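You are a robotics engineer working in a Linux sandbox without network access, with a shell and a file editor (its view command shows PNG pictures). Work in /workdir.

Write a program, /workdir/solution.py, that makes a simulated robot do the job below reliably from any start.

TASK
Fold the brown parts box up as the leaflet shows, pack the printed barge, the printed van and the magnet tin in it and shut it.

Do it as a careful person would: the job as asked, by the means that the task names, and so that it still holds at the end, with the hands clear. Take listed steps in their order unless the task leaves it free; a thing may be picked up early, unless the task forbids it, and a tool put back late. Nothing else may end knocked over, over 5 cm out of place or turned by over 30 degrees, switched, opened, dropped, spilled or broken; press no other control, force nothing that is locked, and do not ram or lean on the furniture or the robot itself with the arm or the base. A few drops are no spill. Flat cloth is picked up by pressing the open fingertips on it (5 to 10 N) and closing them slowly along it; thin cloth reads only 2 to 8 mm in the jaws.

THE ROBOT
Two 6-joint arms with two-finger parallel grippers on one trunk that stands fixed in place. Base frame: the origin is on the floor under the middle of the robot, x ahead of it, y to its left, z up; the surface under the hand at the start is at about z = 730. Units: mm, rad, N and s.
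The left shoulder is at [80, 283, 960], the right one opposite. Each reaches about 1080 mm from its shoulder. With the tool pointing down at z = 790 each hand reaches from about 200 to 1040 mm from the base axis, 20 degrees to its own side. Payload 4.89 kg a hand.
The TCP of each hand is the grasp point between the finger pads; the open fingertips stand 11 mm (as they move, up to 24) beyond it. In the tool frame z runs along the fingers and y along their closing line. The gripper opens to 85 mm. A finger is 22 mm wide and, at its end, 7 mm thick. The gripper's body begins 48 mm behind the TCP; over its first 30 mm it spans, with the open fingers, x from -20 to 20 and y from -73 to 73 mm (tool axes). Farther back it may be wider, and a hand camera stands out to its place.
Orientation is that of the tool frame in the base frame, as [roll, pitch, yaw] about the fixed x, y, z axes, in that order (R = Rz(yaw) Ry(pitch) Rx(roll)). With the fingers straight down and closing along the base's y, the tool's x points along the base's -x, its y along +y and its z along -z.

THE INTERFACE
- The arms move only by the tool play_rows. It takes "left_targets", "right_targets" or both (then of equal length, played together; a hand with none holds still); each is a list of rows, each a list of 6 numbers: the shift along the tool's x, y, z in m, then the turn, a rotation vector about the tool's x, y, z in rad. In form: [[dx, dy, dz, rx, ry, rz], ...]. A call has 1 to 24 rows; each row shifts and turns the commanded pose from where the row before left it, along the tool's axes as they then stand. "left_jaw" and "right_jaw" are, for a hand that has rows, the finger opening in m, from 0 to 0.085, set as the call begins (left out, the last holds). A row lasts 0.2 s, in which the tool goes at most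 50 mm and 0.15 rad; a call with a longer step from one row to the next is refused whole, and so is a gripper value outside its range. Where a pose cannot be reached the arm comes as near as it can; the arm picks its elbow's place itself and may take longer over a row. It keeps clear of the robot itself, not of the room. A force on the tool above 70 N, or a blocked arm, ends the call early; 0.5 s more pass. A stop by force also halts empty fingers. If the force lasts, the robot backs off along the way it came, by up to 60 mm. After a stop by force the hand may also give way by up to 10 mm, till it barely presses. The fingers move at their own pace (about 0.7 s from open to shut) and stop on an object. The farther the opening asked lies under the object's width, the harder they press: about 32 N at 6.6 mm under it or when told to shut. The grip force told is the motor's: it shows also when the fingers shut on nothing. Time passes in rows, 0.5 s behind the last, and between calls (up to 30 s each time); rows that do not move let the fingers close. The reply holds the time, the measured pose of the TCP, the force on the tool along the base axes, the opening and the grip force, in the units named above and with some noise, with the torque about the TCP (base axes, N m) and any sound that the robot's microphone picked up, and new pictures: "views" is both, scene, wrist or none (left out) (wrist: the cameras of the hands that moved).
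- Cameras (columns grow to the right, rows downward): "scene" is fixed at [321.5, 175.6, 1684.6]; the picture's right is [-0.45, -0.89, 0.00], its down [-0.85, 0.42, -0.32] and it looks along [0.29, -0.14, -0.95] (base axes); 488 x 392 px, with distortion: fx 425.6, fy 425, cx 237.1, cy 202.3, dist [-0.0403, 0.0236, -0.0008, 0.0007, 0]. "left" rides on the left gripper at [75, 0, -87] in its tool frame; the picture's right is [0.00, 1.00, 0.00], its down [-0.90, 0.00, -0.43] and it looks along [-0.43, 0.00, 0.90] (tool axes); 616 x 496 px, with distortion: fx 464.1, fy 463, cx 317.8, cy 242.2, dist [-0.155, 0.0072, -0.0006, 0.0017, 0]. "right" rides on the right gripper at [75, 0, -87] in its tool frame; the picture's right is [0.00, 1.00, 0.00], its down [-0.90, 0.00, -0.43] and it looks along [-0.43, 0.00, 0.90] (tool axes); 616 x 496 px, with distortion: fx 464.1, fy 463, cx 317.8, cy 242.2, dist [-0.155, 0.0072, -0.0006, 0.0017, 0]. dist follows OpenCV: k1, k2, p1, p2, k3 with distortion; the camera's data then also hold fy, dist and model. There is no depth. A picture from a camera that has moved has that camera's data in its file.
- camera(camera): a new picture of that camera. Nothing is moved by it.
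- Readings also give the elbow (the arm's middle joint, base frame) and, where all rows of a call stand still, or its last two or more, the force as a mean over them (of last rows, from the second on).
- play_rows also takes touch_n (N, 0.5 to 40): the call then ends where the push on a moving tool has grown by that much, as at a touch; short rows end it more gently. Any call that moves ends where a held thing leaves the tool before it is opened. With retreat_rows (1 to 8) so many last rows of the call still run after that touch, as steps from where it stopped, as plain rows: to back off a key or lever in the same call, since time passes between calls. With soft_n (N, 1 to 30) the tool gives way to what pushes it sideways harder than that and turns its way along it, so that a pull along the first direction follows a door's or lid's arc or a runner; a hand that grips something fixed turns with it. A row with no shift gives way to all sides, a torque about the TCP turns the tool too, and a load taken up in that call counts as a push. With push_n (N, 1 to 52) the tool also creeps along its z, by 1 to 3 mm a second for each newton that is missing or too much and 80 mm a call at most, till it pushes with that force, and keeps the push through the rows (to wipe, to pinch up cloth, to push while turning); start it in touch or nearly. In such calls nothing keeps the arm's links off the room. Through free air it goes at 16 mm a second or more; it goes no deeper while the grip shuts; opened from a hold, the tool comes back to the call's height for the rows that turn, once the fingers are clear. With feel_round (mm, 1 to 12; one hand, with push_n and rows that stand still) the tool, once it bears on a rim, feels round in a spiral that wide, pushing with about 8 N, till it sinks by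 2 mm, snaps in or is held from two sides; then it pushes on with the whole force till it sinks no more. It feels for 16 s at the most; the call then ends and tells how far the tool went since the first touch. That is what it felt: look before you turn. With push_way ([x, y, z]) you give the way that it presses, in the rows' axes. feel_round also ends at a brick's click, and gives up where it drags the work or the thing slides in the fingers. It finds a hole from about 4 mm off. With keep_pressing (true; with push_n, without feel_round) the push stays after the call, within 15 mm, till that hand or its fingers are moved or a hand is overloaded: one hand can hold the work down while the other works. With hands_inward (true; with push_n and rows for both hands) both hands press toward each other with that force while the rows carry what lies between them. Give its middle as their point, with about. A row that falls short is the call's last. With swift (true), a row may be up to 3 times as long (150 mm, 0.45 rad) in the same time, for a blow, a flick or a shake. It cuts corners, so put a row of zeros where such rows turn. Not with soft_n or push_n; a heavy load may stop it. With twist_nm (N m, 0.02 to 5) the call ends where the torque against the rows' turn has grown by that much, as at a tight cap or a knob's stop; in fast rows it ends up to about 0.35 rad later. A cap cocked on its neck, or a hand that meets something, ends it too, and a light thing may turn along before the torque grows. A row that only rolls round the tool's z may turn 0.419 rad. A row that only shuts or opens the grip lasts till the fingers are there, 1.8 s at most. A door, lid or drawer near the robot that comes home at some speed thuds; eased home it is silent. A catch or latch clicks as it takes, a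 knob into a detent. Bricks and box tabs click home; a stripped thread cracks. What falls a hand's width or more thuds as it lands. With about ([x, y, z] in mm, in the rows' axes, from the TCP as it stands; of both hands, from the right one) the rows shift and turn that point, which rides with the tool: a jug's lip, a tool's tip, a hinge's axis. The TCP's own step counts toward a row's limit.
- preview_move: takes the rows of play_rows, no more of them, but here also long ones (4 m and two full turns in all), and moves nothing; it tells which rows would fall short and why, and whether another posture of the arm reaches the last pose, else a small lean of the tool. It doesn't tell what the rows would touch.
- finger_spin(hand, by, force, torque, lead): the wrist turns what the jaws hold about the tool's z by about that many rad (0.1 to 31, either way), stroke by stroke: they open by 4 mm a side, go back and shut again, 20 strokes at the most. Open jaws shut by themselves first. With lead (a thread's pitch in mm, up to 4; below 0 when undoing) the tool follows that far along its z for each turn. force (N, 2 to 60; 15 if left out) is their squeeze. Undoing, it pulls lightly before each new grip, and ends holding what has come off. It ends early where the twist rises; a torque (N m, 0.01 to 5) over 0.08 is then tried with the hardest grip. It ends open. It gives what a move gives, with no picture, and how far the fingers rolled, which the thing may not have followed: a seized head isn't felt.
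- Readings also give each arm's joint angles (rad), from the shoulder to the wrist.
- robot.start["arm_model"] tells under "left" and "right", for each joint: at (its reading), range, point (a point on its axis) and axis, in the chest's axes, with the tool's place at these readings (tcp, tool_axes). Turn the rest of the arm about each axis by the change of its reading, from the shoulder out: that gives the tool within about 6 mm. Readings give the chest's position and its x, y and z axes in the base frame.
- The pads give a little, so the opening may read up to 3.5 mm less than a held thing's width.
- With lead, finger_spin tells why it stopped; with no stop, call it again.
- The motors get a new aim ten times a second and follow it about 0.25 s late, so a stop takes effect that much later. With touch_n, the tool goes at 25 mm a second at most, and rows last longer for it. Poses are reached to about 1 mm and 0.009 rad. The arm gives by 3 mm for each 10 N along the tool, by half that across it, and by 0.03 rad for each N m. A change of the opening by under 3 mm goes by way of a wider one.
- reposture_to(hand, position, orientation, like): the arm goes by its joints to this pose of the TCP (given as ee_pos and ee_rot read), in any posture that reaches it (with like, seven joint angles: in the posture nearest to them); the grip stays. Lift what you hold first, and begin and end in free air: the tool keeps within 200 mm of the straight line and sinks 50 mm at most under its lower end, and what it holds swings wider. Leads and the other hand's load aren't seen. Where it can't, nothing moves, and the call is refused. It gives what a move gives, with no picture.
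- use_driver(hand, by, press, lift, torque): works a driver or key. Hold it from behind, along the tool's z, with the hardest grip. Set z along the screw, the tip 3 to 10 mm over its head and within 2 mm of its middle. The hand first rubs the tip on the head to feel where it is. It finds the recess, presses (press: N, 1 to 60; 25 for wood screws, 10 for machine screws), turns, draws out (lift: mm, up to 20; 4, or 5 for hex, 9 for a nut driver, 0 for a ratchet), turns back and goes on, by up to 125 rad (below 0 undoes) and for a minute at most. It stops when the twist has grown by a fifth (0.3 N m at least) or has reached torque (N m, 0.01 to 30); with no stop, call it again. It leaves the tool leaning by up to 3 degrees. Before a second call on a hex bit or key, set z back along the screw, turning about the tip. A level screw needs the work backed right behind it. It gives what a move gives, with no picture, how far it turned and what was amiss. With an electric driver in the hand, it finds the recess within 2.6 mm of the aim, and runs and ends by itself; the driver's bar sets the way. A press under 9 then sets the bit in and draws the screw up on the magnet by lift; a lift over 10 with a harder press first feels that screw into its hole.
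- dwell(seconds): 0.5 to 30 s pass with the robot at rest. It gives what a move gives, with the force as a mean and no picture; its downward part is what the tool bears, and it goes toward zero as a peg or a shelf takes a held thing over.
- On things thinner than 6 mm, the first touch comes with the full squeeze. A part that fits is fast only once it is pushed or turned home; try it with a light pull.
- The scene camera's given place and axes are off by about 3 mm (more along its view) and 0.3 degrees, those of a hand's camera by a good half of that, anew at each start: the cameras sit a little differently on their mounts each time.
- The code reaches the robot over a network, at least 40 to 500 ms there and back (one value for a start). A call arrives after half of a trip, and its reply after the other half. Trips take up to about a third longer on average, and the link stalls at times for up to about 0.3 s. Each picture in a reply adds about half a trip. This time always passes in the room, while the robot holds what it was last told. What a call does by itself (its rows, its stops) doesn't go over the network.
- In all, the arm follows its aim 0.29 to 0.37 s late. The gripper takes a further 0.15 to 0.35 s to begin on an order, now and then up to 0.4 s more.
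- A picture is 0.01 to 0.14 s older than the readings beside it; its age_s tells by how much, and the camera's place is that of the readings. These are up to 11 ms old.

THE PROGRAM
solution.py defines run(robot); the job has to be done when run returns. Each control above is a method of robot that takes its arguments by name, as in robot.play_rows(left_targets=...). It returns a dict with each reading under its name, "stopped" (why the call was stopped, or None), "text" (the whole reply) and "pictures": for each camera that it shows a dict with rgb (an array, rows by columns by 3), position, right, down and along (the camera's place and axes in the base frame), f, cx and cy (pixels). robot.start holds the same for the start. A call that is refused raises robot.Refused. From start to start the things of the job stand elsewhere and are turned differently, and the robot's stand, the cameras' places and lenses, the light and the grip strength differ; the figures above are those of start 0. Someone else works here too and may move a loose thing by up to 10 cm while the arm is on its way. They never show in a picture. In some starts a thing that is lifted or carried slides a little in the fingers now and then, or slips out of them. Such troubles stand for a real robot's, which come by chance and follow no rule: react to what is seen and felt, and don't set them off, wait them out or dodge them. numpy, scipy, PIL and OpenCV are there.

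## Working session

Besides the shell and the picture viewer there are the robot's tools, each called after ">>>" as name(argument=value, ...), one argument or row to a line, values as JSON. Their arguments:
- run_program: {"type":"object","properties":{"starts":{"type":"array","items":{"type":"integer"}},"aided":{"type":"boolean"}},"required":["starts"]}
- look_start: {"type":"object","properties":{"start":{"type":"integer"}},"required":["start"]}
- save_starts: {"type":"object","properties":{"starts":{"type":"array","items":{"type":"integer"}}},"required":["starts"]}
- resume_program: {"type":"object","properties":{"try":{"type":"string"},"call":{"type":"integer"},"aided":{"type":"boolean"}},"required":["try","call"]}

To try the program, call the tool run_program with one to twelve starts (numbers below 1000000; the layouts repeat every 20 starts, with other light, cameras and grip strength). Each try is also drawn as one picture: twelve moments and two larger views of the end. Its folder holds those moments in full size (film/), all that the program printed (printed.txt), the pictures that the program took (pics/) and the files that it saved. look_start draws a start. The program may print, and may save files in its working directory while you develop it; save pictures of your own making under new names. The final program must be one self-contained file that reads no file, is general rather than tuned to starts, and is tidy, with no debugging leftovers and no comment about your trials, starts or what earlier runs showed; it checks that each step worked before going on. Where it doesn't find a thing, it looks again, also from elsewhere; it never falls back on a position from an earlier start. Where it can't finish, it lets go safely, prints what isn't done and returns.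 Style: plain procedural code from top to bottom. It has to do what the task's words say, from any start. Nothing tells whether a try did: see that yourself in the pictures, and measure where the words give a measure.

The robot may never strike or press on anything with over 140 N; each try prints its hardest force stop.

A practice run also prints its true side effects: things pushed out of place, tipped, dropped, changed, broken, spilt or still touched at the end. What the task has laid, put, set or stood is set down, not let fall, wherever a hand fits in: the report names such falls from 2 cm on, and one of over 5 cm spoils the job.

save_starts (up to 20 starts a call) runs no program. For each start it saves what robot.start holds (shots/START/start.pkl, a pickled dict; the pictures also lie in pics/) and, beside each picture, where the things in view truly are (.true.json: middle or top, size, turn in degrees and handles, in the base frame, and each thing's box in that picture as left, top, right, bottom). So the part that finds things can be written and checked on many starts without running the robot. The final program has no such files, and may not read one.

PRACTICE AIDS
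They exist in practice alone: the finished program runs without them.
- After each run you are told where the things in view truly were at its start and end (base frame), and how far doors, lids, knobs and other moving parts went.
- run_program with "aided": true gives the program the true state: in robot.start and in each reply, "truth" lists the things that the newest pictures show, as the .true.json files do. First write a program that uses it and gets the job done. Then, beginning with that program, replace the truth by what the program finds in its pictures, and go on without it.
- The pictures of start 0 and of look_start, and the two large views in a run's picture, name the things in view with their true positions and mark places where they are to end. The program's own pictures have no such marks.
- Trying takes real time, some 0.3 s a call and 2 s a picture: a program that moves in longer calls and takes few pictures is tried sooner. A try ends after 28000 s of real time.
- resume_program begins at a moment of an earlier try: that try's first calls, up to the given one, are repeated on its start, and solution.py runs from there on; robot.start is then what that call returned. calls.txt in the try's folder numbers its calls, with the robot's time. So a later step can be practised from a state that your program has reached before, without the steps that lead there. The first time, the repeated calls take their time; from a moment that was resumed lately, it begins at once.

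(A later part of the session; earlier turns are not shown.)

>>> run_program(
  starts=[118,122,101,104,138,135,113,103,119,106,110,116],
  aided=true,
)

```text
start 118: the program ran to its end; ended at 1662 s after 474 calls; force stops 0; side effects: none; picture: runs/057_start118/film.png
truly, at the start (base frame, mm): brown parts box middle [600.0, 47.0, 731.0], turned 127.0 degrees; printed barge middle [402.0, 156.0, 739.0], turned -113.0 degrees; brown parts box inside top [599.0, 46.0, 733.0], turned 127.0 degrees; printed van middle [821.0, 76.0, 739.0], turned 130.0 degrees; magnet tin middle [940.0, 43.0, 738.0], turned -134.0 degrees; parts box leaflet middle [886.0, 314.0, 863.0], turned -45.0 degrees; brown parts box right front ear middle [607.0, 183.0, 731.0], turned to -0.0 degrees (shut 90.0, open 0.0); brown parts box left lid wing middle [523.0, -127.0, 731.0], turned to 0.0 degrees (shut 90.0, open 0.0); brown parts box left back ear middle [595.0, -86.0, 731.0], turned to 0.0 degrees (shut 90.0, open 0.0); brown parts box inner wall middle [709.0, 129.0, 731.0], turned to 0.0 degrees (shut 90.0, open 0.0); brown parts box wall top middle [688.0, 113.0, 731.0], turned to -0.0 degrees (shut 90.0, open 0.0); brown parts box front wall middle [667.0, 98.0, 731.0], turned to -0.0 degrees (shut 90.0, open 0.0); brown parts box right side middle [538.0, 131.0, 731.0], turned to -0.0 degrees (shut 90.0, open 0.0); brown parts box left side middle [662.0, -36.0, 731.0], turned to -0.0 degrees (shut 90.0, open 0.0); brown parts box lid middle [469.0, -50.0, 731.0], turned to -0.0 degrees (shut 90.0, open 0.0); brown parts box lid flap middle [409.0, -95.0, 731.0], turned to -0.0 degrees (shut 90.0, open 0.0)
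truly, at the end (base frame, mm): brown parts box middle [697.0, 228.0, 731.0], turned 168.0 degrees; printed barge middle [740.0, 224.0, 742.0], turned -99.0 degrees; brown parts box inside top [697.0, 226.0, 733.0], turned 168.0 degrees; printed van middle [647.0, 254.0, 742.0], turned 158.0 degrees; magnet tin middle [647.0, 214.0, 741.0], turned 177.0 degrees
truly, parts that move: brown parts box right front ear turns from 90 (shut) to 0 (open) degrees: -0 at the start, -60 to 161 on the way, 89.6 at the end; brown parts box left lid wing turns from 90 (shut) to 0 (open) degrees: 0 at the start, 0 to 167.2 on the way, 78.9 at the end; brown parts box left back ear turns from 90 (shut) to 0 (open) degrees: 0 at the start, -49.4 to 164.5 on the way, 88.4 at the end; brown parts box inner wall turns from 90 (shut) to 0 (open) degrees: 0 at the start, 0 to 114.2 on the way, 86.5 at the end; brown parts box wall top turns from 90 (shut) to 0 (open) degrees: -0 at the start, -0 to 95.2 on the way, 92.6 at the end; brown parts box front wall turns from 90 (shut) to 0 (open) degrees: -0 at the start, -0.1 to 90.8 on the way, 89.4 at the end; brown parts box right side turns from 90 (shut) to 0 (open) degrees: -0 at the start, -0 to 154.9 on the way, 89.7 at the end; brown parts box left side turns from 90 (shut) to 0 (open) degrees: -0 at the start, -0 to 151.9 on the way, 89.6 at the end
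INJECTED map
lift_flap: the fingers found no table
pack: the fingers missed the tin
shut_lid: the lid did not stay shut
shut_lid: the box is not where it was seen

start 122: the program ran to its end; ended at 1498 s after 455 calls; force stops 0; side effects: none; picture: runs/057_start122/film.png
truly, at the start (base frame, mm): brown parts box middle [553.0, -80.0, 731.0], turned -48.0 degrees; printed barge middle [508.0, 214.0, 739.0], turned -103.0 degrees; brown parts box inside top [554.0, -78.0, 733.0], turned -48.0 degrees; printed van middle [780.0, -126.0, 739.0], turned -110.0 degrees; magnet tin middle [693.0, -239.0, 738.0], turned -47.0 degrees; brown parts box left lid wing middle [614.0, 101.0, 731.0], turned to 0.0 degrees (shut 90.0, open 0.0); brown parts box left back ear middle [546.0, 54.0, 731.0], turned to 0.0 degrees (shut 90.0, open 0.0); parts box leaflet middle [777.0, 238.0, 863.0], turned -31.0 degrees; brown parts box left side middle [484.0, -2.0, 731.0], turned to 0.0 degrees (shut 90.0, open 0.0); brown parts box right front ear middle [558.0, -215.0, 731.0], turned to -0.0 degrees (shut 90.0, open 0.0); brown parts box lid middle [675.0, 29.0, 731.0], turned to -0.0 degrees (shut 90.0, open 0.0); brown parts box back wall middle [616.0, -23.0, 731.0], turned to -0.0 degrees (shut 90.0, open 0.0); brown parts box lid flap middle [730.0, 79.0, 731.0], turned to 0.0 degrees (shut 90.0, open 0.0); brown parts box inner wall middle [452.0, -170.0, 731.0], turned to -0.0 degrees (shut 90.0, open 0.0); brown parts box wall top middle [471.0, -153.0, 731.0], turned to -0.0 degrees (shut 90.0, open 0.0); brown parts box right side middle [623.0, -157.0, 731.0], turned to 0.0 degrees (shut 90.0, open 0.0)
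truly, at the end (base frame, mm): brown parts box middle [525.0, -83.0, 731.0], turned -67.0 degrees; printed barge middle [510.0, -47.0, 742.0], turned -157.0 degrees; brown parts box inside top [527.0, -82.0, 733.0], turned -67.0 degrees; printed van middle [522.0, -115.0, 742.0], turned 112.0 degrees; magnet tin middle [561.0, -97.0, 741.0], turned -66.0 degrees
truly, parts that move: brown parts box left lid wing turns from 90 (shut) to 0 (open) degrees: 0 at the start, 0 to 168.9 on the way, 96.7 at the end; brown parts box left back ear turns from 90 (shut) to 0 (open) degrees: 0 at the start, -59 to 162.6 on the way, 89.4 at the end; brown parts box left side turns from 90 (shut) to 0 (open) degrees: 0 at the start, 0 to 154.6 on the way, 91.1 at the end; brown parts box right front ear turns from 90 (shut) to 0 (open) degrees: -0 at the start, -54.5 to 163.1 on the way, 89.6 at the end; brown parts box lid turns from 90 (shut) to 0 (open) degrees: -0 at the start, -0.1 to 92.9 on the way, 92.9 at the end; brown parts box back wall turns from 90 (shut) to 0 (open) degrees: -0 at the start, -0.2 to 90.6 on the way, 87.2 at the end; brown parts box lid flap turns from 90 (shut) to 0 (open) degrees: 0 at the start, 0 to 107 on the way, 86.6 at the end; brown parts box inner wall turns from 90 (shut) to 0 (open) degrees: -0 at the start, -0 to 136.8 on the way, 89.1 at the end
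INJECTED map
fold_front: the fingers found no table
fold_front: the inner wall does not bear on the fingers
pack: the barge slipped out of the fingers

start 101: the program ran to its end; ended at 1151 s after 363 calls; force stops 0; side effects: none; picture: runs/057_start101/film.png
truly, at the start (base frame, mm): brown parts box middle [558.0, -9.0, 731.0], turned -46.0 degrees; printed barge middle [360.0, 94.0, 739.0], turned 172.0 degrees; brown parts box inside top [559.0, -7.0, 733.0], turned -46.0 degrees; printed van middle [674.0, -198.0, 739.0], turned -97.0 degrees; magnet tin middle [844.0, -260.0, 738.0], turned -115.0 degrees; brown parts box left lid wing middle [613.0, 174.0, 731.0], turned to 0.0 degrees (shut 90.0, open 0.0); brown parts box left back ear middle [546.0, 124.0, 731.0], turned to 0.0 degrees (shut 90.0, open 0.0); brown parts box lid middle [676.0, 105.0, 731.0], turned to -0.0 degrees (shut 90.0, open 0.0); brown parts box lid flap middle [729.0, 157.0, 731.0], turned to 0.0 degrees (shut 90.0, open 0.0); brown parts box back wall middle [619.0, 50.0, 731.0], turned to -0.0 degrees (shut 90.0, open 0.0); brown parts box left side middle [486.0, 66.0, 731.0], turned to 0.0 degrees (shut 90.0, open 0.0); parts box leaflet middle [838.0, 245.0, 863.0], turned -44.0 degrees; brown parts box right front ear middle [568.0, -144.0, 731.0], turned to -0.0 degrees (shut 90.0, open 0.0); brown parts box inner wall middle [460.0, -103.0, 731.0], turned to 0.0 degrees (shut 90.0, open 0.0); brown parts box right lid wing middle [742.0, 39.0, 731.0], turned to 0.0 degrees (shut 90.0, open 0.0); brown parts box wall top middle [479.0, -85.0, 731.0], turned to -0.0 degrees (shut 90.0, open 0.0)
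truly, at the end (base frame, mm): brown parts box middle [490.0, -81.0, 731.0], turned -45.0 degrees; printed barge middle [466.0, -51.0, 742.0], turned -135.0 degrees; brown parts box inside top [491.0, -80.0, 733.0], turned -45.0 degrees; printed van middle [498.0, -110.0, 742.0], turned 133.0 degrees; magnet tin middle [527.0, -83.0, 741.0], turned -45.0 degrees
truly, parts that move: brown parts box left lid wing turns from 90 (shut) to 0 (open) degrees: 0 at the start, 0 to 170 on the way, 97.6 at the end; brown parts box left back ear turns from 90 (shut) to 0 (open) degrees: 0 at the start, -55.1 to 164.4 on the way, 89.4 at the end; brown parts box lid turns from 90 (shut) to 0 (open) degrees: -0 at the start, -0.1 to 91.8 on the way, 91.8 at the end; brown parts box lid flap turns from 90 (shut) to 0 (open) degrees: 0 at the start, 0 to 111 on the way, 87.5 at the end; brown parts box back wall turns from 90 (shut) to 0 (open) degrees: -0 at the start, -0.3 to 90.6 on the way, 87.1 at the end; brown parts box left side turns from 90 (shut) to 0 (open) degrees: 0 at the start, 0 to 153.5 on the way, 91.1 at the end; brown parts box right front ear turns from 90 (shut) to 0 (open) degrees: -0 at the start, -53.8 to 163.1 on the way, 89.6 at the end; brown parts box inner wall turns from 90 (shut) to 0 (open) degrees: 0 at the start, 0 to 138.8 on the way, 87.8 at the end
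INJECTED no flap
raise_back_wall: the flap does not bear on the fingers

start 104: the program ran to its end; ended at 1158 s after 374 calls; force stops 0; side effects: none; picture: runs/057_start104/film.png
truly, at the start (base frame, mm): brown parts box middle [579.0, -155.0, 731.0], turned -36.0 degrees; printed barge middle [545.0, 154.0, 739.0], turned -21.0 degrees; brown parts box inside top [580.0, -153.0, 733.0], turned -36.0 degrees; printed van middle [738.0, -257.0, 739.0], turned -53.0 degrees; magnet tin middle [832.0, -190.0, 738.0], turned 49.0 degrees; brown parts box left lid wing middle [601.0, 34.0, 731.0], turned to 0.0 degrees (shut 90.0, open 0.0); brown parts box left back ear middle [544.0, -26.0, 731.0], turned to 0.0 degrees (shut 90.0, open 0.0); brown parts box right front ear middle [612.0, -286.0, 731.0], turned to -0.0 degrees (shut 90.0, open 0.0); brown parts box inner wall middle [499.0, -265.0, 731.0], turned to -0.0 degrees (shut 90.0, open 0.0); brown parts box lid middle [675.0, -23.0, 731.0], turned to -0.0 degrees (shut 90.0, open 0.0); brown parts box wall top middle [514.0, -244.0, 731.0], turned to -0.0 degrees (shut 90.0, open 0.0); brown parts box lid flap middle [719.0, 38.0, 731.0], turned to 0.0 degrees (shut 90.0, open 0.0); brown parts box front wall middle [530.0, -223.0, 731.0], turned to -0.0 degrees (shut 90.0, open 0.0); brown parts box back wall middle [629.0, -87.0, 731.0], turned to -0.0 degrees (shut 90.0, open 0.0); brown parts box left side middle [495.0, -94.0, 731.0], turned to 0.0 degrees (shut 90.0, open 0.0); brown parts box right side middle [664.0, -216.0, 731.0], turned to 0.0 degrees (shut 90.0, open 0.0)
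truly, at the end (base frame, mm): brown parts box middle [577.0, -168.0, 731.0], turned -36.0 degrees; printed barge middle [546.0, -143.0, 742.0], turned -126.0 degrees; brown parts box inside top [578.0, -167.0, 733.0], turned -36.0 degrees; printed van middle [589.0, -197.0, 742.0], turned -35.0 degrees; magnet tin middle [615.0, -162.0, 741.0], turned 143.0 degrees
truly, parts that move: brown parts box left lid wing turns from 90 (shut) to 0 (open) degrees: 0 at the start, 0 to 167.6 on the way, 96 at the end; brown parts box left back ear turns from 90 (shut) to 0 (open) degrees: 0 at the start, -54.6 to 161.2 on the way, 89.4 at the end; brown parts box right front ear turns from 90 (shut) to 0 (open) degrees: -0 at the start, -52.6 to 159.8 on the way, 89.6 at the end; brown parts box inner wall turns from 90 (shut) to 0 (open) degrees: -0 at the start, -0 to 137.1 on the way, 87.6 at the end; brown parts box lid turns from 90 (shut) to 0 (open) degrees: -0 at the start, -0.2 to 93.5 on the way, 93.5 at the end; brown parts box wall top turns from 90 (shut) to 0 (open) degrees: -0 at the start, -0 to 94.9 on the way, 91.5 at the end; brown parts box lid flap turns from 90 (shut) to 0 (open) degrees: 0 at the start, 0 to 110.6 on the way, 86 at the end; brown parts box front wall turns from 90 (shut) to 0 (open) degrees: -0 at the start, -0.1 to 90.9 on the way, 89.4 at the end
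INJECTED offset front
INJECTED offset left wing
INJECTED offset flap

start 138: the program ran to its end; ended at 1155 s after 375 calls; force stops 0; side effects: none; picture: runs/057_start138/film.png
truly, at the start (base frame, mm): brown parts box middle [600.0, 47.0, 731.0], turned 127.0 degrees; printed barge middle [402.0, 156.0, 739.0], turned -113.0 degrees; brown parts box inside top [599.0, 46.0, 733.0], turned 127.0 degrees; printed van middle [821.0, 76.0, 739.0], turned 130.0 degrees; magnet tin middle [940.0, 43.0, 738.0], turned -134.0 degrees; brown parts box left lid wing middle [523.0, -127.0, 731.0], turned to 0.0 degrees (shut 90.0, open 0.0); brown parts box left back ear middle [595.0, -86.0, 731.0], turned to 0.0 degrees (shut 90.0, open 0.0); brown parts box lid middle [469.0, -50.0, 731.0], turned to -0.0 degrees (shut 90.0, open 0.0); brown parts box back wall middle [532.0, -3.0, 731.0], turned to -0.0 degrees (shut 90.0, open 0.0); brown parts box lid flap middle [409.0, -95.0, 731.0], turned to -0.0 degrees (shut 90.0, open 0.0); brown parts box left side middle [662.0, -36.0, 731.0], turned to -0.0 degrees (shut 90.0, open 0.0); brown parts box right lid wing middle [411.0, 23.0, 731.0], turned to 0.0 degrees (shut 90.0, open 0.0); brown parts box right front ear middle [607.0, 183.0, 731.0], turned to -0.0 degrees (shut 90.0, open 0.0); brown parts box right back ear middle [471.0, 81.0, 731.0], turned to 0.0 degrees (shut 90.0, open 0.0); brown parts box left front ear middle [732.0, 16.0, 731.0], turned to -0.0 degrees (shut 90.0, open 0.0); brown parts box right side middle [538.0, 131.0, 731.0], turned to -0.0 degrees (shut 90.0, open 0.0)
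truly, at the end (base frame, mm): brown parts box middle [699.0, 104.0, 731.0], turned 152.0 degrees; brown parts box inside top [699.0, 102.0, 733.0], turned 152.0 degrees
truly, parts that move: brown parts box left lid wing turns from 90 (shut) to 0 (open) degrees: 0 at the start, 0 to 169.5 on the way, 97.1 at the end; brown parts box left back ear turns from 90 (shut) to 0 (open) degrees: 0 at the start, -61.5 to 160.7 on the way, 89.4 at the end; brown parts box lid turns from 90 (shut) to 0 (open) degrees: -0 at the start, -0.4 to 92.1 on the way, 92.1 at the end; brown parts box back wall turns from 90 (shut) to 0 (open) degrees: -0 at the start, -0.5 to 90.6 on the way, 87.1 at the end; brown parts box lid flap turns from 90 (shut) to 0 (open) degrees: -0 at the start, -0 to 106.8 on the way, 87.2 at the end; brown parts box left side turns from 90 (shut) to 0 (open) degrees: -0 at the start, -0 to 155.4 on the way, 89.9 at the end; brown parts box right lid wing turns from 90 (shut) to 0 (open) degrees: 0 at the start, 0 to 167 on the way, 95.5 at the end; brown parts box right front ear turns from 90 (shut) to 0 (open) degrees: -0 at the start, -48.2 to 161 on the way, 89.6 at the end

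start 135: the program ran to its end; ended at 1845 s after 530 calls; force stops 0; side effects: none; picture: runs/057_start135/film.png
truly, at the start (base frame, mm): brown parts box middle [337.0, -354.0, 731.0], turned -52.0 degrees; printed barge middle [416.0, -125.0, 739.0], turned -141.0 degrees; brown parts box inside top [339.0, -353.0, 733.0], turned -52.0 degrees; printed van middle [516.0, -637.0, 739.0], turned -128.0 degrees; magnet tin middle [344.0, -623.0, 738.0], turned -78.0 degrees; brown parts box right side middle [402.0, -436.0, 731.0], turned to 0.0 degrees (shut 90.0, open 0.0); brown parts box right front ear middle [333.0, -489.0, 731.0], turned to -0.0 degrees (shut 90.0, open 0.0); brown parts box right back ear middle [467.0, -384.0, 731.0], turned to 0.0 degrees (shut 90.0, open 0.0); brown parts box front wall middle [271.0, -405.0, 731.0], turned to -0.0 degrees (shut 90.0, open 0.0); brown parts box lid flap middle [525.0, -207.0, 731.0], turned to 0.0 degrees (shut 90.0, open 0.0); brown parts box wall top middle [251.0, -421.0, 731.0], turned to -0.0 degrees (shut 90.0, open 0.0); brown parts box back wall middle [404.0, -302.0, 731.0], turned to -0.0 degrees (shut 90.0, open 0.0); brown parts box inner wall middle [231.0, -437.0, 731.0], turned to 0.0 degrees (shut 90.0, open 0.0); brown parts box right lid wing middle [526.0, -325.0, 731.0], turned to 0.0 degrees (shut 90.0, open 0.0); brown parts box left lid wing middle [411.0, -178.0, 731.0], turned to 0.0 degrees (shut 90.0, open 0.0); brown parts box lid middle [466.0, -253.0, 731.0], turned to -0.0 degrees (shut 90.0, open 0.0)
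truly, at the end (base frame, mm): brown parts box middle [358.0, -301.0, 731.0], turned -5.0 degrees; printed barge middle [318.0, -299.0, 742.0], turned 86.0 degrees; brown parts box inside top [358.0, -300.0, 733.0], turned -5.0 degrees; printed van middle [393.0, -329.0, 742.0], turned -3.0 degrees; magnet tin middle [386.0, -277.0, 741.0], turned -4.0 degrees; brown parts box wall top middle [353.0, -360.0, 777.0], turned to 89.8 degrees (shut 90.0, open 0.0); brown parts box front wall middle [353.0, -363.0, 754.0], turned to 89.4 degrees (shut 90.0, open 0.0); brown parts box inner wall middle [353.0, -356.0, 754.0], turned to 89.3 degrees (shut 90.0, open 0.0); brown parts box left side middle [277.0, -294.0, 754.0], turned to 91.0 degrees (shut 90.0, open 0.0); brown parts box right side middle [439.0, -308.0, 754.0], turned to 90.8 degrees (shut 90.0, open 0.0); brown parts box left back ear middle [307.0, -237.0, 753.0], turned to 86.7 degrees (shut 90.0, open 0.0); brown parts box right back ear middle [418.0, -246.0, 754.0], turned to 86.3 degrees (shut 90.0, open 0.0); brown parts box back wall middle [364.0, -221.0, 745.0], turned to 35.1 degrees (shut 90.0, open 0.0); brown parts box left lid wing middle [292.0, -174.0, 815.0], turned to 94.6 degrees (shut 90.0, open 0.0); brown parts box right lid wing middle [443.0, -187.0, 815.0], turned to 94.9 degrees (shut 90.0, open 0.0); brown parts box lid middle [369.0, -169.0, 802.0], turned to 17.6 degrees (shut 90.0, open 0.0)
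truly, parts that move: brown parts box right side turns from 90 (shut) to 0 (open) degrees: 0 at the start, 0 to 152 on the way, 90.8 at the end; brown parts box right front ear turns from 90 (shut) to 0 (open) degrees: -0 at the start, -50 to 165.6 on the way, 89.6 at the end; brown parts box right back ear turns from 90 (shut) to 0 (open) degrees: 0 at the start, -49.9 to 161.6 on the way, 86.3 at the end; brown parts box front wall turns from 90 (shut) to 0 (open) degrees: -0 at the start, -0.1 to 90.8 on the way, 89.4 at the end; brown parts box lid flap turns from 90 (shut) to 0 (open) degrees: 0 at the start, 0 to 90.6 on the way, 40.4 at the end; brown parts box wall top turns from 90 (shut) to 0 (open) degrees: -0 at the start, -0 to 95 on the way, 89.8 at the end; brown parts box back wall turns from 90 (shut) to 0 (open) degrees: -0 at the start, -0.5 to 90.6 on the way, 35.1 at the end; brown parts box inner wall turns from 90 (shut) to 0 (open) degrees: 0 at the start, 0 to 138.9 on the way, 89.3 at the end
pack: the tin slipped out of the fingers
shut_lid: the box is not where it was seen
shut_lid: the right arm fell short
shut_lid: the right arm fell short
shut_lid: the right arm fell short
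    ~~~~~~^^^^^^^^^^^^^^^^^^^^^^^^^^^^^^^^^^^^^^^
  File "solution.py", line 988, in travel
    glide(hand, route.path, jaw=jaw)
    ~~~~~^^^^^^^^^^^^^^^^^^^^^^^^^^^
  File "solution.py", line 896, in glide
    raise Trouble(f'the {hand} arm fell short')
<run_path>.Trouble: the right arm fell short

start 113: the program ran to its end; ended at 1204 s after 382 calls; force stops 0; side effects: none; picture: runs/057_start113/film.png
truly, at the start (base frame, mm): brown parts box middle [403.0, 25.0, 731.0], turned -79.0 degrees; printed barge middle [413.0, 232.0, 739.0], turned -52.0 degrees; brown parts box inside top [404.0, 25.0, 733.0], turned -79.0 degrees; printed van middle [350.0, -232.0, 739.0], turned -60.0 degrees; magnet tin middle [505.0, -167.0, 738.0], turned -91.0 degrees; vat film leaflet middle [814.0, -420.0, 863.0], turned -90.0 degrees; brown parts box left lid wing middle [548.0, 148.0, 731.0], turned to 0.0 degrees (shut 90.0, open 0.0); thumb nut middle [483.0, -589.0, 832.0], turned -90.0 degrees; brown parts box left back ear middle [465.0, 142.0, 731.0], turned to 0.0 degrees (shut 90.0, open 0.0); brown parts box lid middle [563.0, 55.0, 731.0], turned to -0.0 degrees (shut 90.0, open 0.0); brown parts box back wall middle [485.0, 40.0, 731.0], turned to -0.0 degrees (shut 90.0, open 0.0); brown parts box lid flap middle [636.0, 69.0, 731.0], turned to 0.0 degrees (shut 90.0, open 0.0); yellow tray middle [455.0, -425.0, 742.0], turned -90.0 degrees; brown parts box left side middle [383.0, 127.0, 731.0], turned to 0.0 degrees (shut 90.0, open 0.0); parts box leaflet middle [803.0, 68.0, 863.0], turned -88.0 degrees; brown parts box right lid wing middle [583.0, -36.0, 731.0], turned to 0.0 degrees (shut 90.0, open 0.0)
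truly, at the end (base frame, mm): brown parts box middle [366.0, 26.0, 731.0], turned -63.0 degrees; brown parts box inside top [367.0, 27.0, 733.0], turned -63.0 degrees; thumb nut middle [483.0, -589.0, 832.0], turned -90.0 degrees; yellow tray middle [455.0, -425.0, 742.0], turned -90.0 degrees; vat frame middle [483.0, -675.0, 809.0], turned -90.0 degrees; new film middle [473.0, -675.0, 800.0], turned -90.0 degrees; thumb nut middle [483.0, -761.0, 832.0], turned -90.0 degrees; small printer middle [505.0, -675.0, 837.0], turned -90.0 degrees
truly, parts that move: brown parts box left lid wing turns from 90 (shut) to 0 (open) degrees: 0 at the start, 0 to 167.9 on the way, 96.2 at the end; brown parts box left back ear turns from 90 (shut) to 0 (open) degrees: 0 at the start, -68.9 to 164.7 on the way, 89.5 at the end; brown parts box lid turns from 90 (shut) to 0 (open) degrees: -0 at the start, -0.2 to 93.1 on the way, 93.1 at the end; brown parts box back wall turns from 90 (shut) to 0 (open) degrees: -0 at the start, -2 to 90.6 on the way, 87.2 at the end; brown parts box lid flap turns from 90 (shut) to 0 (open) degrees: 0 at the start, 0 to 107.4 on the way, 86.4 at the end; brown parts box left side turns from 90 (shut) to 0 (open) degrees: 0 at the start, 0 to 157.7 on the way, 91.5 at the end; brown parts box right lid wing turns from 90 (shut) to 0 (open) degrees: 0 at the start, 0 to 168.1 on the way, 96.1 at the end; brown parts box right back ear turns from 90 (shut) to 0 (open) degrees: 0 at the start, -62.9 to 164.5 on the way, 89.4 at the end

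start 103: the program ran to its end; ended at 1650 s after 469 calls; force stops 0; side effects: none; picture: runs/057_start103/film.png
truly, at the start (base frame, mm): brown parts box middle [586.0, 196.0, 731.0], turned 136.0 degrees; printed barge middle [324.0, 181.0, 739.0], turned 177.0 degrees; brown parts box inside top [585.0, 195.0, 733.0], turned 136.0 degrees; printed van middle [803.0, -25.0, 739.0], turned -148.0 degrees; magnet tin middle [677.0, -3.0, 738.0], turned -104.0 degrees; parts box leaflet middle [813.0, 381.0, 863.0], turned -46.0 degrees; brown parts box left lid wing middle [540.0, 11.0, 731.0], turned to 0.0 degrees (shut 90.0, open 0.0); brown parts box left back ear middle [604.0, 64.0, 731.0], turned to 0.0 degrees (shut 90.0, open 0.0); brown parts box lid flap middle [422.0, 24.0, 731.0], turned to 0.0 degrees (shut 90.0, open 0.0); brown parts box inner wall middle [680.0, 295.0, 731.0], turned to 0.0 degrees (shut 90.0, open 0.0); brown parts box lid middle [474.0, 78.0, 731.0], turned to -0.0 degrees (shut 90.0, open 0.0); brown parts box wall top middle [662.0, 276.0, 731.0], turned to -0.0 degrees (shut 90.0, open 0.0); brown parts box front wall middle [644.0, 257.0, 731.0], turned to -0.0 degrees (shut 90.0, open 0.0); brown parts box right front ear middle [571.0, 331.0, 731.0], turned to -0.0 degrees (shut 90.0, open 0.0); brown parts box back wall middle [528.0, 135.0, 731.0], turned to -0.0 degrees (shut 90.0, open 0.0); brown parts box left side middle [662.0, 124.0, 731.0], turned to 0.0 degrees (shut 90.0, open 0.0)
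truly, at the end (base frame, mm): brown parts box middle [580.0, 231.0, 731.0], turned 156.0 degrees
truly, parts that move: brown parts box left lid wing turns from 90 (shut) to 0 (open) degrees: 0 at the start, 0 to 168.4 on the way, 96.9 at the end; brown parts box left back ear turns from 90 (shut) to 0 (open) degrees: 0 at the start, -31.8 to 166.3 on the way, 89.3 at the end; brown parts box lid flap turns from 90 (shut) to 0 (open) degrees: 0 at the start, 0 to 119.6 on the way, 90.9 at the end; brown parts box inner wall turns from 90 (shut) to 0 (open) degrees: 0 at the start, 0 to 106.9 on the way, 85.1 at the end; brown parts box lid turns from 90 (shut) to 0 (open) degrees: -0 at the start, -0.5 to 87 on the way, 86.7 at the end; brown parts box wall top turns from 90 (shut) to 0 (open) degrees: -0 at the start, -0 to 97.2 on the way, 94 at the end; brown parts box front wall turns from 90 (shut) to 0 (open) degrees: -0 at the start, -0.1 to 90.6 on the way, 89.4 at the end; brown parts box right front ear turns from 90 (shut) to 0 (open) degrees: -0 at the start, -45.8 to 160.1 on the way, 89.6 at the end
raise_back_wall: the back wall did not stay folded
shut_lid: the box is not where it was seen

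start 119: the program ran to its end; ended at 1297 s after 387 calls; force stops 0; side effects: none; picture: runs/057_start119/film.png
truly, at the start (base frame, mm): brown parts box middle [726.0, 23.0, 731.0], turned 53.0 degrees; printed barge middle [433.0, 63.0, 739.0], turned -16.0 degrees; brown parts box inside top [725.0, 24.0, 733.0], turned 53.0 degrees; printed van middle [821.0, -201.0, 739.0], turned -77.0 degrees; magnet tin middle [701.0, -188.0, 738.0], turned 65.0 degrees; brown parts box right lid wing middle [649.0, 197.0, 731.0], turned to 0.0 degrees (shut 90.0, open 0.0); brown parts box lid middle [595.0, 120.0, 731.0], turned to -0.0 degrees (shut 90.0, open 0.0); brown parts box right back ear middle [721.0, 157.0, 731.0], turned to 0.0 degrees (shut 90.0, open 0.0); brown parts box lid flap middle [535.0, 165.0, 731.0], turned to 0.0 degrees (shut 90.0, open 0.0); parts box leaflet middle [880.0, 278.0, 863.0], turned -42.0 degrees; brown parts box back wall middle [659.0, 73.0, 731.0], turned to -0.0 degrees (shut 90.0, open 0.0); brown parts box right side middle [788.0, 107.0, 731.0], turned to 0.0 degrees (shut 90.0, open 0.0); brown parts box left lid wing middle [537.0, 47.0, 731.0], turned to 0.0 degrees (shut 90.0, open 0.0); brown parts box left back ear middle [597.0, -11.0, 731.0], turned to 0.0 degrees (shut 90.0, open 0.0); brown parts box right front ear middle [858.0, 55.0, 731.0], turned to -0.0 degrees (shut 90.0, open 0.0); brown parts box left front ear middle [734.0, -112.0, 731.0], turned to -0.0 degrees (shut 90.0, open 0.0)
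truly, at the end (base frame, mm): brown parts box middle [690.0, 23.0, 731.0], turned 51.0 degrees; brown parts box inside top [689.0, 24.0, 733.0], turned 51.0 degrees
truly, parts that move: brown parts box right lid wing turns from 90 (shut) to 0 (open) degrees: 0 at the start, 0 to 169.4 on the way, 97.2 at the end; brown parts box lid turns from 90 (shut) to 0 (open) degrees: -0 at the start, -0.2 to 93 on the way, 93 at the end; brown parts box right back ear turns from 90 (shut) to 0 (open) degrees: 0 at the start, -41.2 to 162.9 on the way, 89.4 at the end; brown parts box lid flap turns from 90 (shut) to 0 (open) degrees: 0 at the start, 0 to 113.5 on the way, 86.5 at the end; brown parts box back wall turns from 90 (shut) to 0 (open) degrees: -0 at the start, -0.5 to 90.6 on the way, 87.2 at the end; brown parts box right side turns from 90 (shut) to 0 (open) degrees: 0 at the start, 0 to 149.8 on the way, 90.1 at the end; brown parts box left lid wing turns from 90 (shut) to 0 (open) degrees: 0 at the start, 0 to 166.2 on the way, 95.5 at the end; brown parts box left back ear turns from 90 (shut) to 0 (open) degrees: 0 at the start, -28 to 166.2 on the way, 89.4 at the end

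start 106: the program ran to its end; ended at 1209 s after 385 calls; force stops 0; side effects: none; picture: runs/057_start106/film.png
truly, at the start (base frame, mm): brown parts box middle [600.0, -71.0, 731.0], turned -22.0 degrees; printed barge middle [479.0, 138.0, 739.0], turned 132.0 degrees; brown parts box inside top [601.0, -69.0, 733.0], turned -22.0 degrees; printed van middle [800.0, -114.0, 739.0], turned -150.0 degrees; magnet tin middle [759.0, -343.0, 738.0], turned -76.0 degrees; brown parts box left lid wing middle [576.0, 118.0, 731.0], turned to 0.0 degrees (shut 90.0, open 0.0); brown parts box left back ear middle [536.0, 46.0, 731.0], turned to 0.0 degrees (shut 90.0, open 0.0); brown parts box lid middle [662.0, 80.0, 731.0], turned to -0.0 degrees (shut 90.0, open 0.0); brown parts box lid flap middle [690.0, 149.0, 731.0], turned to 0.0 degrees (shut 90.0, open 0.0); brown parts box back wall middle [632.0, 7.0, 731.0], turned to -0.0 degrees (shut 90.0, open 0.0); brown parts box left side middle [504.0, -31.0, 731.0], turned to 0.0 degrees (shut 90.0, open 0.0); brown parts box right lid wing middle [749.0, 48.0, 731.0], turned to 0.0 degrees (shut 90.0, open 0.0); parts box leaflet middle [860.0, 228.0, 863.0], turned -46.0 degrees; brown parts box right back ear middle [728.0, -33.0, 731.0], turned to 0.0 degrees (shut 90.0, open 0.0); brown parts box left front ear middle [471.0, -112.0, 731.0], turned to -0.0 degrees (shut 90.0, open 0.0); brown parts box inner wall middle [549.0, -196.0, 731.0], turned to 0.0 degrees (shut 90.0, open 0.0)
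truly, at the end (base frame, mm): brown parts box middle [600.0, -142.0, 731.0], turned -21.0 degrees; printed barge middle [567.0, -121.0, 742.0], turned 68.0 degrees; brown parts box inside top [601.0, -140.0, 733.0], turned -21.0 degrees; printed van middle [619.0, -165.0, 742.0], turned 160.0 degrees; magnet tin middle [636.0, -130.0, 741.0], turned -21.0 degrees
truly, parts that move: brown parts box left lid wing turns from 90 (shut) to 0 (open) degrees: 0 at the start, 0 to 166.5 on the way, 95.5 at the end; brown parts box left back ear turns from 90 (shut) to 0 (open) degrees: 0 at the start, -58.9 to 160.5 on the way, 89.4 at the end; brown parts box lid turns from 90 (shut) to 0 (open) degrees: -0 at the start, -0.3 to 95 on the way, 95 at the end; brown parts box lid flap turns from 90 (shut) to 0 (open) degrees: 0 at the start, 0 to 108 on the way, 84.5 at the end; brown parts box back wall turns from 90 (shut) to 0 (open) degrees: -0 at the start, -0.3 to 90.6 on the way, 87.4 at the end; brown parts box left side turns from 90 (shut) to 0 (open) degrees: 0 at the start, 0 to 154.6 on the way, 89.6 at the end; brown parts box right lid wing turns from 90 (shut) to 0 (open) degrees: 0 at the start, 0 to 168 on the way, 96.2 at the end; brown parts box right back ear turns from 90 (shut) to 0 (open) degrees: 0 at the start, -39.4 to 160.8 on the way, 89.4 at the end
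pack: the fingers missed the tin

start 110: the program ran to its end; ended at 1123 s after 370 calls; force stops 0; side effects: none; picture: runs/057_start110/film.png
truly, at the start (base frame, mm): brown parts box middle [593.0, 105.0, 731.0], turned 13.0 degrees; printed barge middle [396.0, 168.0, 739.0], turned -114.0 degrees; brown parts box inside top [593.0, 106.0, 733.0], turned 13.0 degrees; printed van middle [754.0, -138.0, 739.0], turned 134.0 degrees; magnet tin middle [766.0, -24.0, 738.0], turned 137.0 degrees; brown parts box lid middle [556.0, 264.0, 731.0], turned to -0.0 degrees (shut 90.0, open 0.0); brown parts box lid flap middle [539.0, 336.0, 731.0], turned to 0.0 degrees (shut 90.0, open 0.0); brown parts box left front ear middle [512.0, -4.0, 731.0], turned to -0.0 degrees (shut 90.0, open 0.0); brown parts box inner wall middle [624.0, -28.0, 731.0], turned to 0.0 degrees (shut 90.0, open 0.0); brown parts box left lid wing middle [465.0, 245.0, 731.0], turned to 0.0 degrees (shut 90.0, open 0.0); brown parts box right lid wing middle [647.0, 287.0, 731.0], turned to 0.0 degrees (shut 90.0, open 0.0); brown parts box back wall middle [574.0, 187.0, 731.0], turned to -0.0 degrees (shut 90.0, open 0.0); brown parts box wall top middle [619.0, -3.0, 731.0], turned to -0.0 degrees (shut 90.0, open 0.0); brown parts box left back ear middle [473.0, 162.0, 731.0], turned to 0.0 degrees (shut 90.0, open 0.0); brown parts box front wall middle [613.0, 22.0, 731.0], turned to -0.0 degrees (shut 90.0, open 0.0); brown parts box right back ear middle [676.0, 210.0, 731.0], turned to 0.0 degrees (shut 90.0, open 0.0)
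truly, at the end (base frame, mm): brown parts box middle [617.0, 4.0, 731.0], turned 13.0 degrees; brown parts box inside top [617.0, 6.0, 733.0], turned 13.0 degrees
truly, parts that move: brown parts box lid turns from 90 (shut) to 0 (open) degrees: -0 at the start, -0.2 to 93 on the way, 93 at the end; brown parts box lid flap turns from 90 (shut) to 0 (open) degrees: 0 at the start, 0 to 112.9 on the way, 86.5 at the end; brown parts box left front ear turns from 90 (shut) to 0 (open) degrees: -0 at the start, -61.2 to 164.5 on the way, 89.6 at the end; brown parts box inner wall turns from 90 (shut) to 0 (open) degrees: 0 at the start, 0 to 132.5 on the way, 86.5 at the end; brown parts box left lid wing turns from 90 (shut) to 0 (open) degrees: 0 at the start, 0 to 164.1 on the way, 93.7 at the end; brown parts box right lid wing turns from 90 (shut) to 0 (open) degrees: 0 at the start, 0 to 168.8 on the way, 96.4 at the end; brown parts box back wall turns from 90 (shut) to 0 (open) degrees: -0 at the start, -0.3 to 90.6 on the way, 87.2 at the end; brown parts box wall top turns from 90 (shut) to 0 (open) degrees: -0 at the start, -0 to 95.3 on the way, 92.6 at the end

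start 116: the program ran to its end; ended at 1192 s after 379 calls; force stops 0; side effects: none; picture: runs/057_start116/film.png
truly, at the start (base frame, mm): brown parts box middle [603.0, -90.0, 731.0], turned -48.0 degrees; printed barge middle [492.0, 122.0, 739.0], turned 179.0 degrees; brown parts box inside top [604.0, -89.0, 733.0], turned -48.0 degrees; printed van middle [893.0, -56.0, 739.0], turned 131.0 degrees; magnet tin middle [806.0, -162.0, 738.0], turned 145.0 degrees; brown parts box left lid wing middle [664.0, 90.0, 731.0], turned to 0.0 degrees (shut 90.0, open 0.0); brown parts box left back ear middle [596.0, 43.0, 731.0], turned to 0.0 degrees (shut 90.0, open 0.0); brown parts box left side middle [533.0, -13.0, 731.0], turned to 0.0 degrees (shut 90.0, open 0.0); brown parts box right front ear middle [608.0, -226.0, 731.0], turned to -0.0 degrees (shut 90.0, open 0.0); brown parts box lid middle [725.0, 18.0, 731.0], turned to -0.0 degrees (shut 90.0, open 0.0); brown parts box back wall middle [666.0, -34.0, 731.0], turned to -0.0 degrees (shut 90.0, open 0.0); brown parts box wall top middle [521.0, -164.0, 731.0], turned to -0.0 degrees (shut 90.0, open 0.0); brown parts box right side middle [672.0, -168.0, 731.0], turned to 0.0 degrees (shut 90.0, open 0.0); brown parts box front wall middle [540.0, -147.0, 731.0], turned to -0.0 degrees (shut 90.0, open 0.0); brown parts box inner wall middle [502.0, -181.0, 731.0], turned to -0.0 degrees (shut 90.0, open 0.0); brown parts box lid flap middle [780.0, 68.0, 731.0], turned to 0.0 degrees (shut 90.0, open 0.0)
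truly, at the end (base frame, mm): brown parts box middle [597.0, -125.0, 731.0], turned -49.0 degrees; printed barge middle [572.0, -92.0, 742.0], turned -138.0 degrees; brown parts box inside top [598.0, -124.0, 733.0], turned -49.0 degrees; printed van middle [605.0, -153.0, 742.0], turned 132.0 degrees; magnet tin middle [634.0, -127.0, 741.0], turned 132.0 degrees
truly, parts that move: brown parts box left lid wing turns from 90 (shut) to 0 (open) degrees: 0 at the start, 0 to 163.6 on the way, 93.7 at the end; brown parts box left back ear turns from 90 (shut) to 0 (open) degrees: 0 at the start, -63.1 to 160.4 on the way, 89.4 at the end; brown parts box left side turns from 90 (shut) to 0 (open) degrees: 0 at the start, 0 to 155.9 on the way, 90.2 at the end; brown parts box right front ear turns from 90 (shut) to 0 (open) degrees: -0 at the start, -36.8 to 159.5 on the way, 89.6 at the end; brown parts box lid turns from 90 (shut) to 0 (open) degrees: -0 at the start, -0.3 to 92.8 on the way, 92.8 at the end; brown parts box back wall turns from 90 (shut) to 0 (open) degrees: -0 at the start, -0.2 to 90.6 on the way, 87.2 at the end; brown parts box wall top turns from 90 (shut) to 0 (open) degrees: -0 at the start, -0 to 94.5 on the way, 91.8 at the end; brown parts box right side turns from 90 (shut) to 0 (open) degrees: 0 at the start, 0 to 148.7 on the way, 89.7 at the end
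```

```bash
cd /workdir; sed -n '/CHECKPOINT j12/,$p' runs/057_start135/log.txt | cut -c1-210 | head -90; grep PLACE runs/057_start135/log.txt
```

```text
== CHECKPOINT j12 call 498
   PLACE [ 357.2 -332.   356.2] [  0. -30.   0.] 22s
499 1664s retreat<glide<travel r [-215.2 -494.8  320.8] F[ 0.2 -0.1 -0.1] op85.0 
500 1670s retreat<glide<travel r [ -37.5 -103.5  139.6] F[-0.3 -0.1 -0.7] op0.0 
501 1672s retreat<glide<travel r [  1.2 -19.1 101.1] F[ 0.  -0.1 -0.4] op0.0 
502 1677s slide_box<make_room r [  0.6 -21.   38. ] F[-0.6  0.5  0. ] op0.0 stopped in row 18 (right hand): the force on the tool changed by as much as was asked; the commanded pose now 
!! shut_lid: the box is not where it was seen
503 1680s retreat<let_go r [ -1.2 -39.1 126.4] F[ 0.7  0.1 -0.1] op0.0 
504 1685s retreat<glide<travel r [-150.3 -360.   263.5] F[-0.2 -0.1  0. ] op0.0 
505 1688s retreat<glide<travel r [-211.7 -495.5  322.3] F[-0.2 -0.6 -0.4] op0.0 
506 CAM scene look_again 
   fit 0.76 [ 359.  -301.9  355.1] {'bw': 36, 'l': 18, 'f': 51} 0.9s
   SEE scene True  err [ 1.  -0.9] 0.1
507 1695s retreat<glide<travel r [ 27.   45.8 270.7] F[-0.1  0.4  0. ] op84.7 
508 CAM right look_from<look_down<inspect bw=35 fw=89 iw=89 lbe=87 llw=95 l=18 lf=40 rbe=86 rlw=95 rs=91 wt=90
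   fit 0.91 [ 356.8 -302.5  355.1] {'bw': 47, 'l': -1, 'f': 52} 1.4s
   SEE right True  err [-1.2 -1.5] 0.1
   ITEMS ['van', 'barge', 'tin'] van (array([-1.2, -1.9]), 0) barge (array([-2.8, -1.9]), 4) tin (array([-0.8, -2.2]), 1)
   ITEMS ['van', 'barge', 'tin'] van (array([-1.2, -2.5]), 3) barge (array([-3.2, -2.5]), 4) tin (array([-2.2, -1.5]), 1)
   ITEMS []
   PLACE [ 356.8 -332.5  355.1] [  0. -30.   0.] 19s
509 1724s retreat<glide<travel r [-206.4 -495.4  317.6] F[0.5 0.2 0.8] op84.7 
510 1729s retreat<glide<travel r [ -84.3 -214.3  188.9] F[-0.2 -0.2  0. ] op0.0  right hand out of reach, approached as far as the arm can: row 17 (row 17: the arm would meet the robot's body; short by 13.0 mm 
511 1731s retreat<glide<travel r [  -2.5 -185.7  141.1] F[ 0.  -0.4  0. ] op0.0 
!! shut_lid: the right arm fell short
512 1734s retreat<let_go r [  -5.1 -197.9  229.2] F[-0.1 -0.1 -0.2] op0.0 
513 1740s retreat<glide<travel r [-189.4 -473.2  312.2] F[ 0.3 -0.5 -0.8] op0.0 
514 1742s retreat<glide<travel r [-204.  -497.9  317.8] F[ 0.1 -0.2 -0.2] op0.0 
515 CAM scene look_again 
   fit 0.77 [ 358.3 -301.3  355.1] {'bw': 36, 'l': 18, 'f': 52} 0.9s
   SEE scene True  err [ 0.3 -0.3] 0.1
516 1748s retreat<glide<travel r [ 30.4  44.  272.2] F[-0.9  0.4  0.7] op85.2 
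517 CAM right look_from<look_down<inspect bw=35 fw=89 iw=89 lbe=87 llw=95 l=18 lf=40 rbe=86 rlw=95 rs=91 wt=90
   fit 0.89 [ 356.9 -302.4  354.7] {'bw': 47, 'l': -1, 'f': 52} 1.3s
   SEE right True  err [-1.1 -1.4] -0.3
   ITEMS ['van', 'barge', 'tin'] van (array([-1.1, -1.8]), 0) barge (array([-2.8, -1.8]), 1) tin (array([-2.4, -2.1]), 1)
   ITEMS ['van', 'barge', 'tin'] van (array([-1.1, -2.4]), 3) barge (array([-3.1, -2.4]), 4) tin (array([-2.1, -1.4]), 1)
   ITEMS []
   PLACE [ 356.9 -332.4  354.7] [  0. -30.   0.] 22s
518 1781s retreat<glide<travel r [-201.3 -498.5  322.8] F[1.5 0.  0.5] op85.2 
519 1785s retreat<glide<travel r [ -83.5 -215.2  186.6] F[0.8 0.2 0.1] op0.0  right hand out of reach, approached as far as the arm can: row 17 (row 17: the arm would meet the robot's body; short by 15.0 mm and
520 1788s retreat<glide<travel r [  -1.8 -185.6  135.8] F[ 0.5 -0.7 -0.2] op0.0 
!! shut_lid: the right arm fell short
521 1791s retreat<let_go r [  -4.4 -198.8  224.3] F[-0.4 -0.1 -0.3] op0.0 
522 1797s retreat<glide<travel r [-201.3 -499.5  319.9] F[-0.3 -0.3  0.6] op0.0 
523 1798s retreat<glide<travel r [-201.3 -499.4  319.8] F[-0.4  0.2 -1. ] op0.0 
524 CAM scene look_again 
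   fit 0.77 [ 358.8 -301.3  355.2] {'bw': 36, 'l': 18, 'f': 52} 1.0s
   SEE scene True  err [ 0.8 -0.3] 0.2
525 1805s retreat<glide<travel r [ 30.7  43.7 267.5] F[ 0.  -0.1 -0.2] op85.1 
526 CAM right look_from<look_down<inspect bw=35 fw=89 iw=89 lbe=87 llw=95 l=18 lf=40 rbe=86 rlw=95 rs=91 wt=90
   fit 0.90 [ 357.3 -301.6  354.8] {'bw': 47, 'l': -1, 'f': 54} 1.5s
   SEE right True  err [-0.7 -0.6] -0.2
   ITEMS ['van', 'barge', 'tin'] van (array([-0.7, -1. ]), 0) barge (array([-4. , -2.6]), 4) tin (array([-2. , -1.3]), 1)
   ITEMS ['van', 'barge', 'tin'] van (array([-1.7, -1.6]), 3) barge (array([-3.7, -2.6]), 4) tin (array([-1.7, -0.6]), 1)
   ITEMS []
   PLACE [ 357.3 -331.6  354.8] [  0. -30.   0.] 18s
527 1835s retreat<glide<travel r [-203.9 -498.9  319.5] F[0.1 0.  0.9] op85.1 
528 1839s retreat<glide<travel r [ -80.  -209.   188.1] F[-0.6  0.6  0.1] op0.0  right hand out of reach, approached as far as the arm can: row 17 (row 17: the arm would meet the robot's body; short by 7.0 mm a
529 1842s retreat<glide<travel r [  -1.3 -174.2  139.7] F[ 0.5 -0.5  0.1] op0.0 
!! shut_lid: the right arm fell short
530 1845s retreat<let_go r [  -2.9 -188.   227.9] F[ 0.1  0.2 -0.2] op0.0 
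Traceback (most recent call last):
  File "solution.py", line 2018, in go
    persevere(*job[1:]); checkpoint('j%d'%i)
    ~~~~~~~~~^^^^^^^^^^
  File "solution.py", line 1905, in persevere
    make_room(steps)
    ~~~~~~~~~^^^^^^^
  File "solution.py", line 1461, in make_room
    slide_box(place)
    ~~~~~~~~~^^^^^^^
  File "solution.py", line 1432, in slide_box
    travel(hand, raised(placed(hold), 70), jaw=0)
    ~~~~~~^^^^^^^^^^^^^^^^^^^^^^^^^^^^^^^^^^^^^^^
  File "solution.py", line 988, in travel
    glide(hand, route.path, jaw=jaw)
    ~~~~~^^^^^^^^^^^^^^^^^^^^^^^^^^^
  File "solution.py", line 896, in glide
    raise Trouble(f'the {hand} arm fell short')
<run_path>.Trouble: the right arm fell short

   PLACE [ 456.1 -160.   328. ] [120. 195.  20.] 95s
   PLACE [ 445.9 -211.5  336. ] [15.  0. 20.] 8s
   PLACE [ 433.2 -193.1  339.4] [ 0. 15. 20.] 7s
   PLACE [ 450.2 -134.8  327.3] [15. 60.  0.] 5s
   PLACE [ 460.8 -149.4  326.4] [15. 15.  0.] 3s
   PLACE [ 376.7 -413.7  326.6] [ -90. -255.    0.] 1s
   PLACE [ 361.7 -434.   347.5] [ 15. -15.   0.] 0s
   PLACE [ 367.6 -422.3  350.6] [15. 15.  0.] 0s
   PLACE [ 374.  -415.6  351.1] [15. 15.  0.] 0s
   PLACE [ 367.  -422.   351.4] [0. 0. 0.] 0s
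   PLACE [ 357.2 -332.   356.2] [  0. -30.   0.] 22s
   PLACE [ 356.8 -332.5  355.1] [  0. -30.   0.] 19s
   PLACE [ 356.9 -332.4  354.7] [  0. -30.   0.] 22s
   PLACE [ 357.3 -331.6  354.8] [  0. -30.   0.] 18s
```

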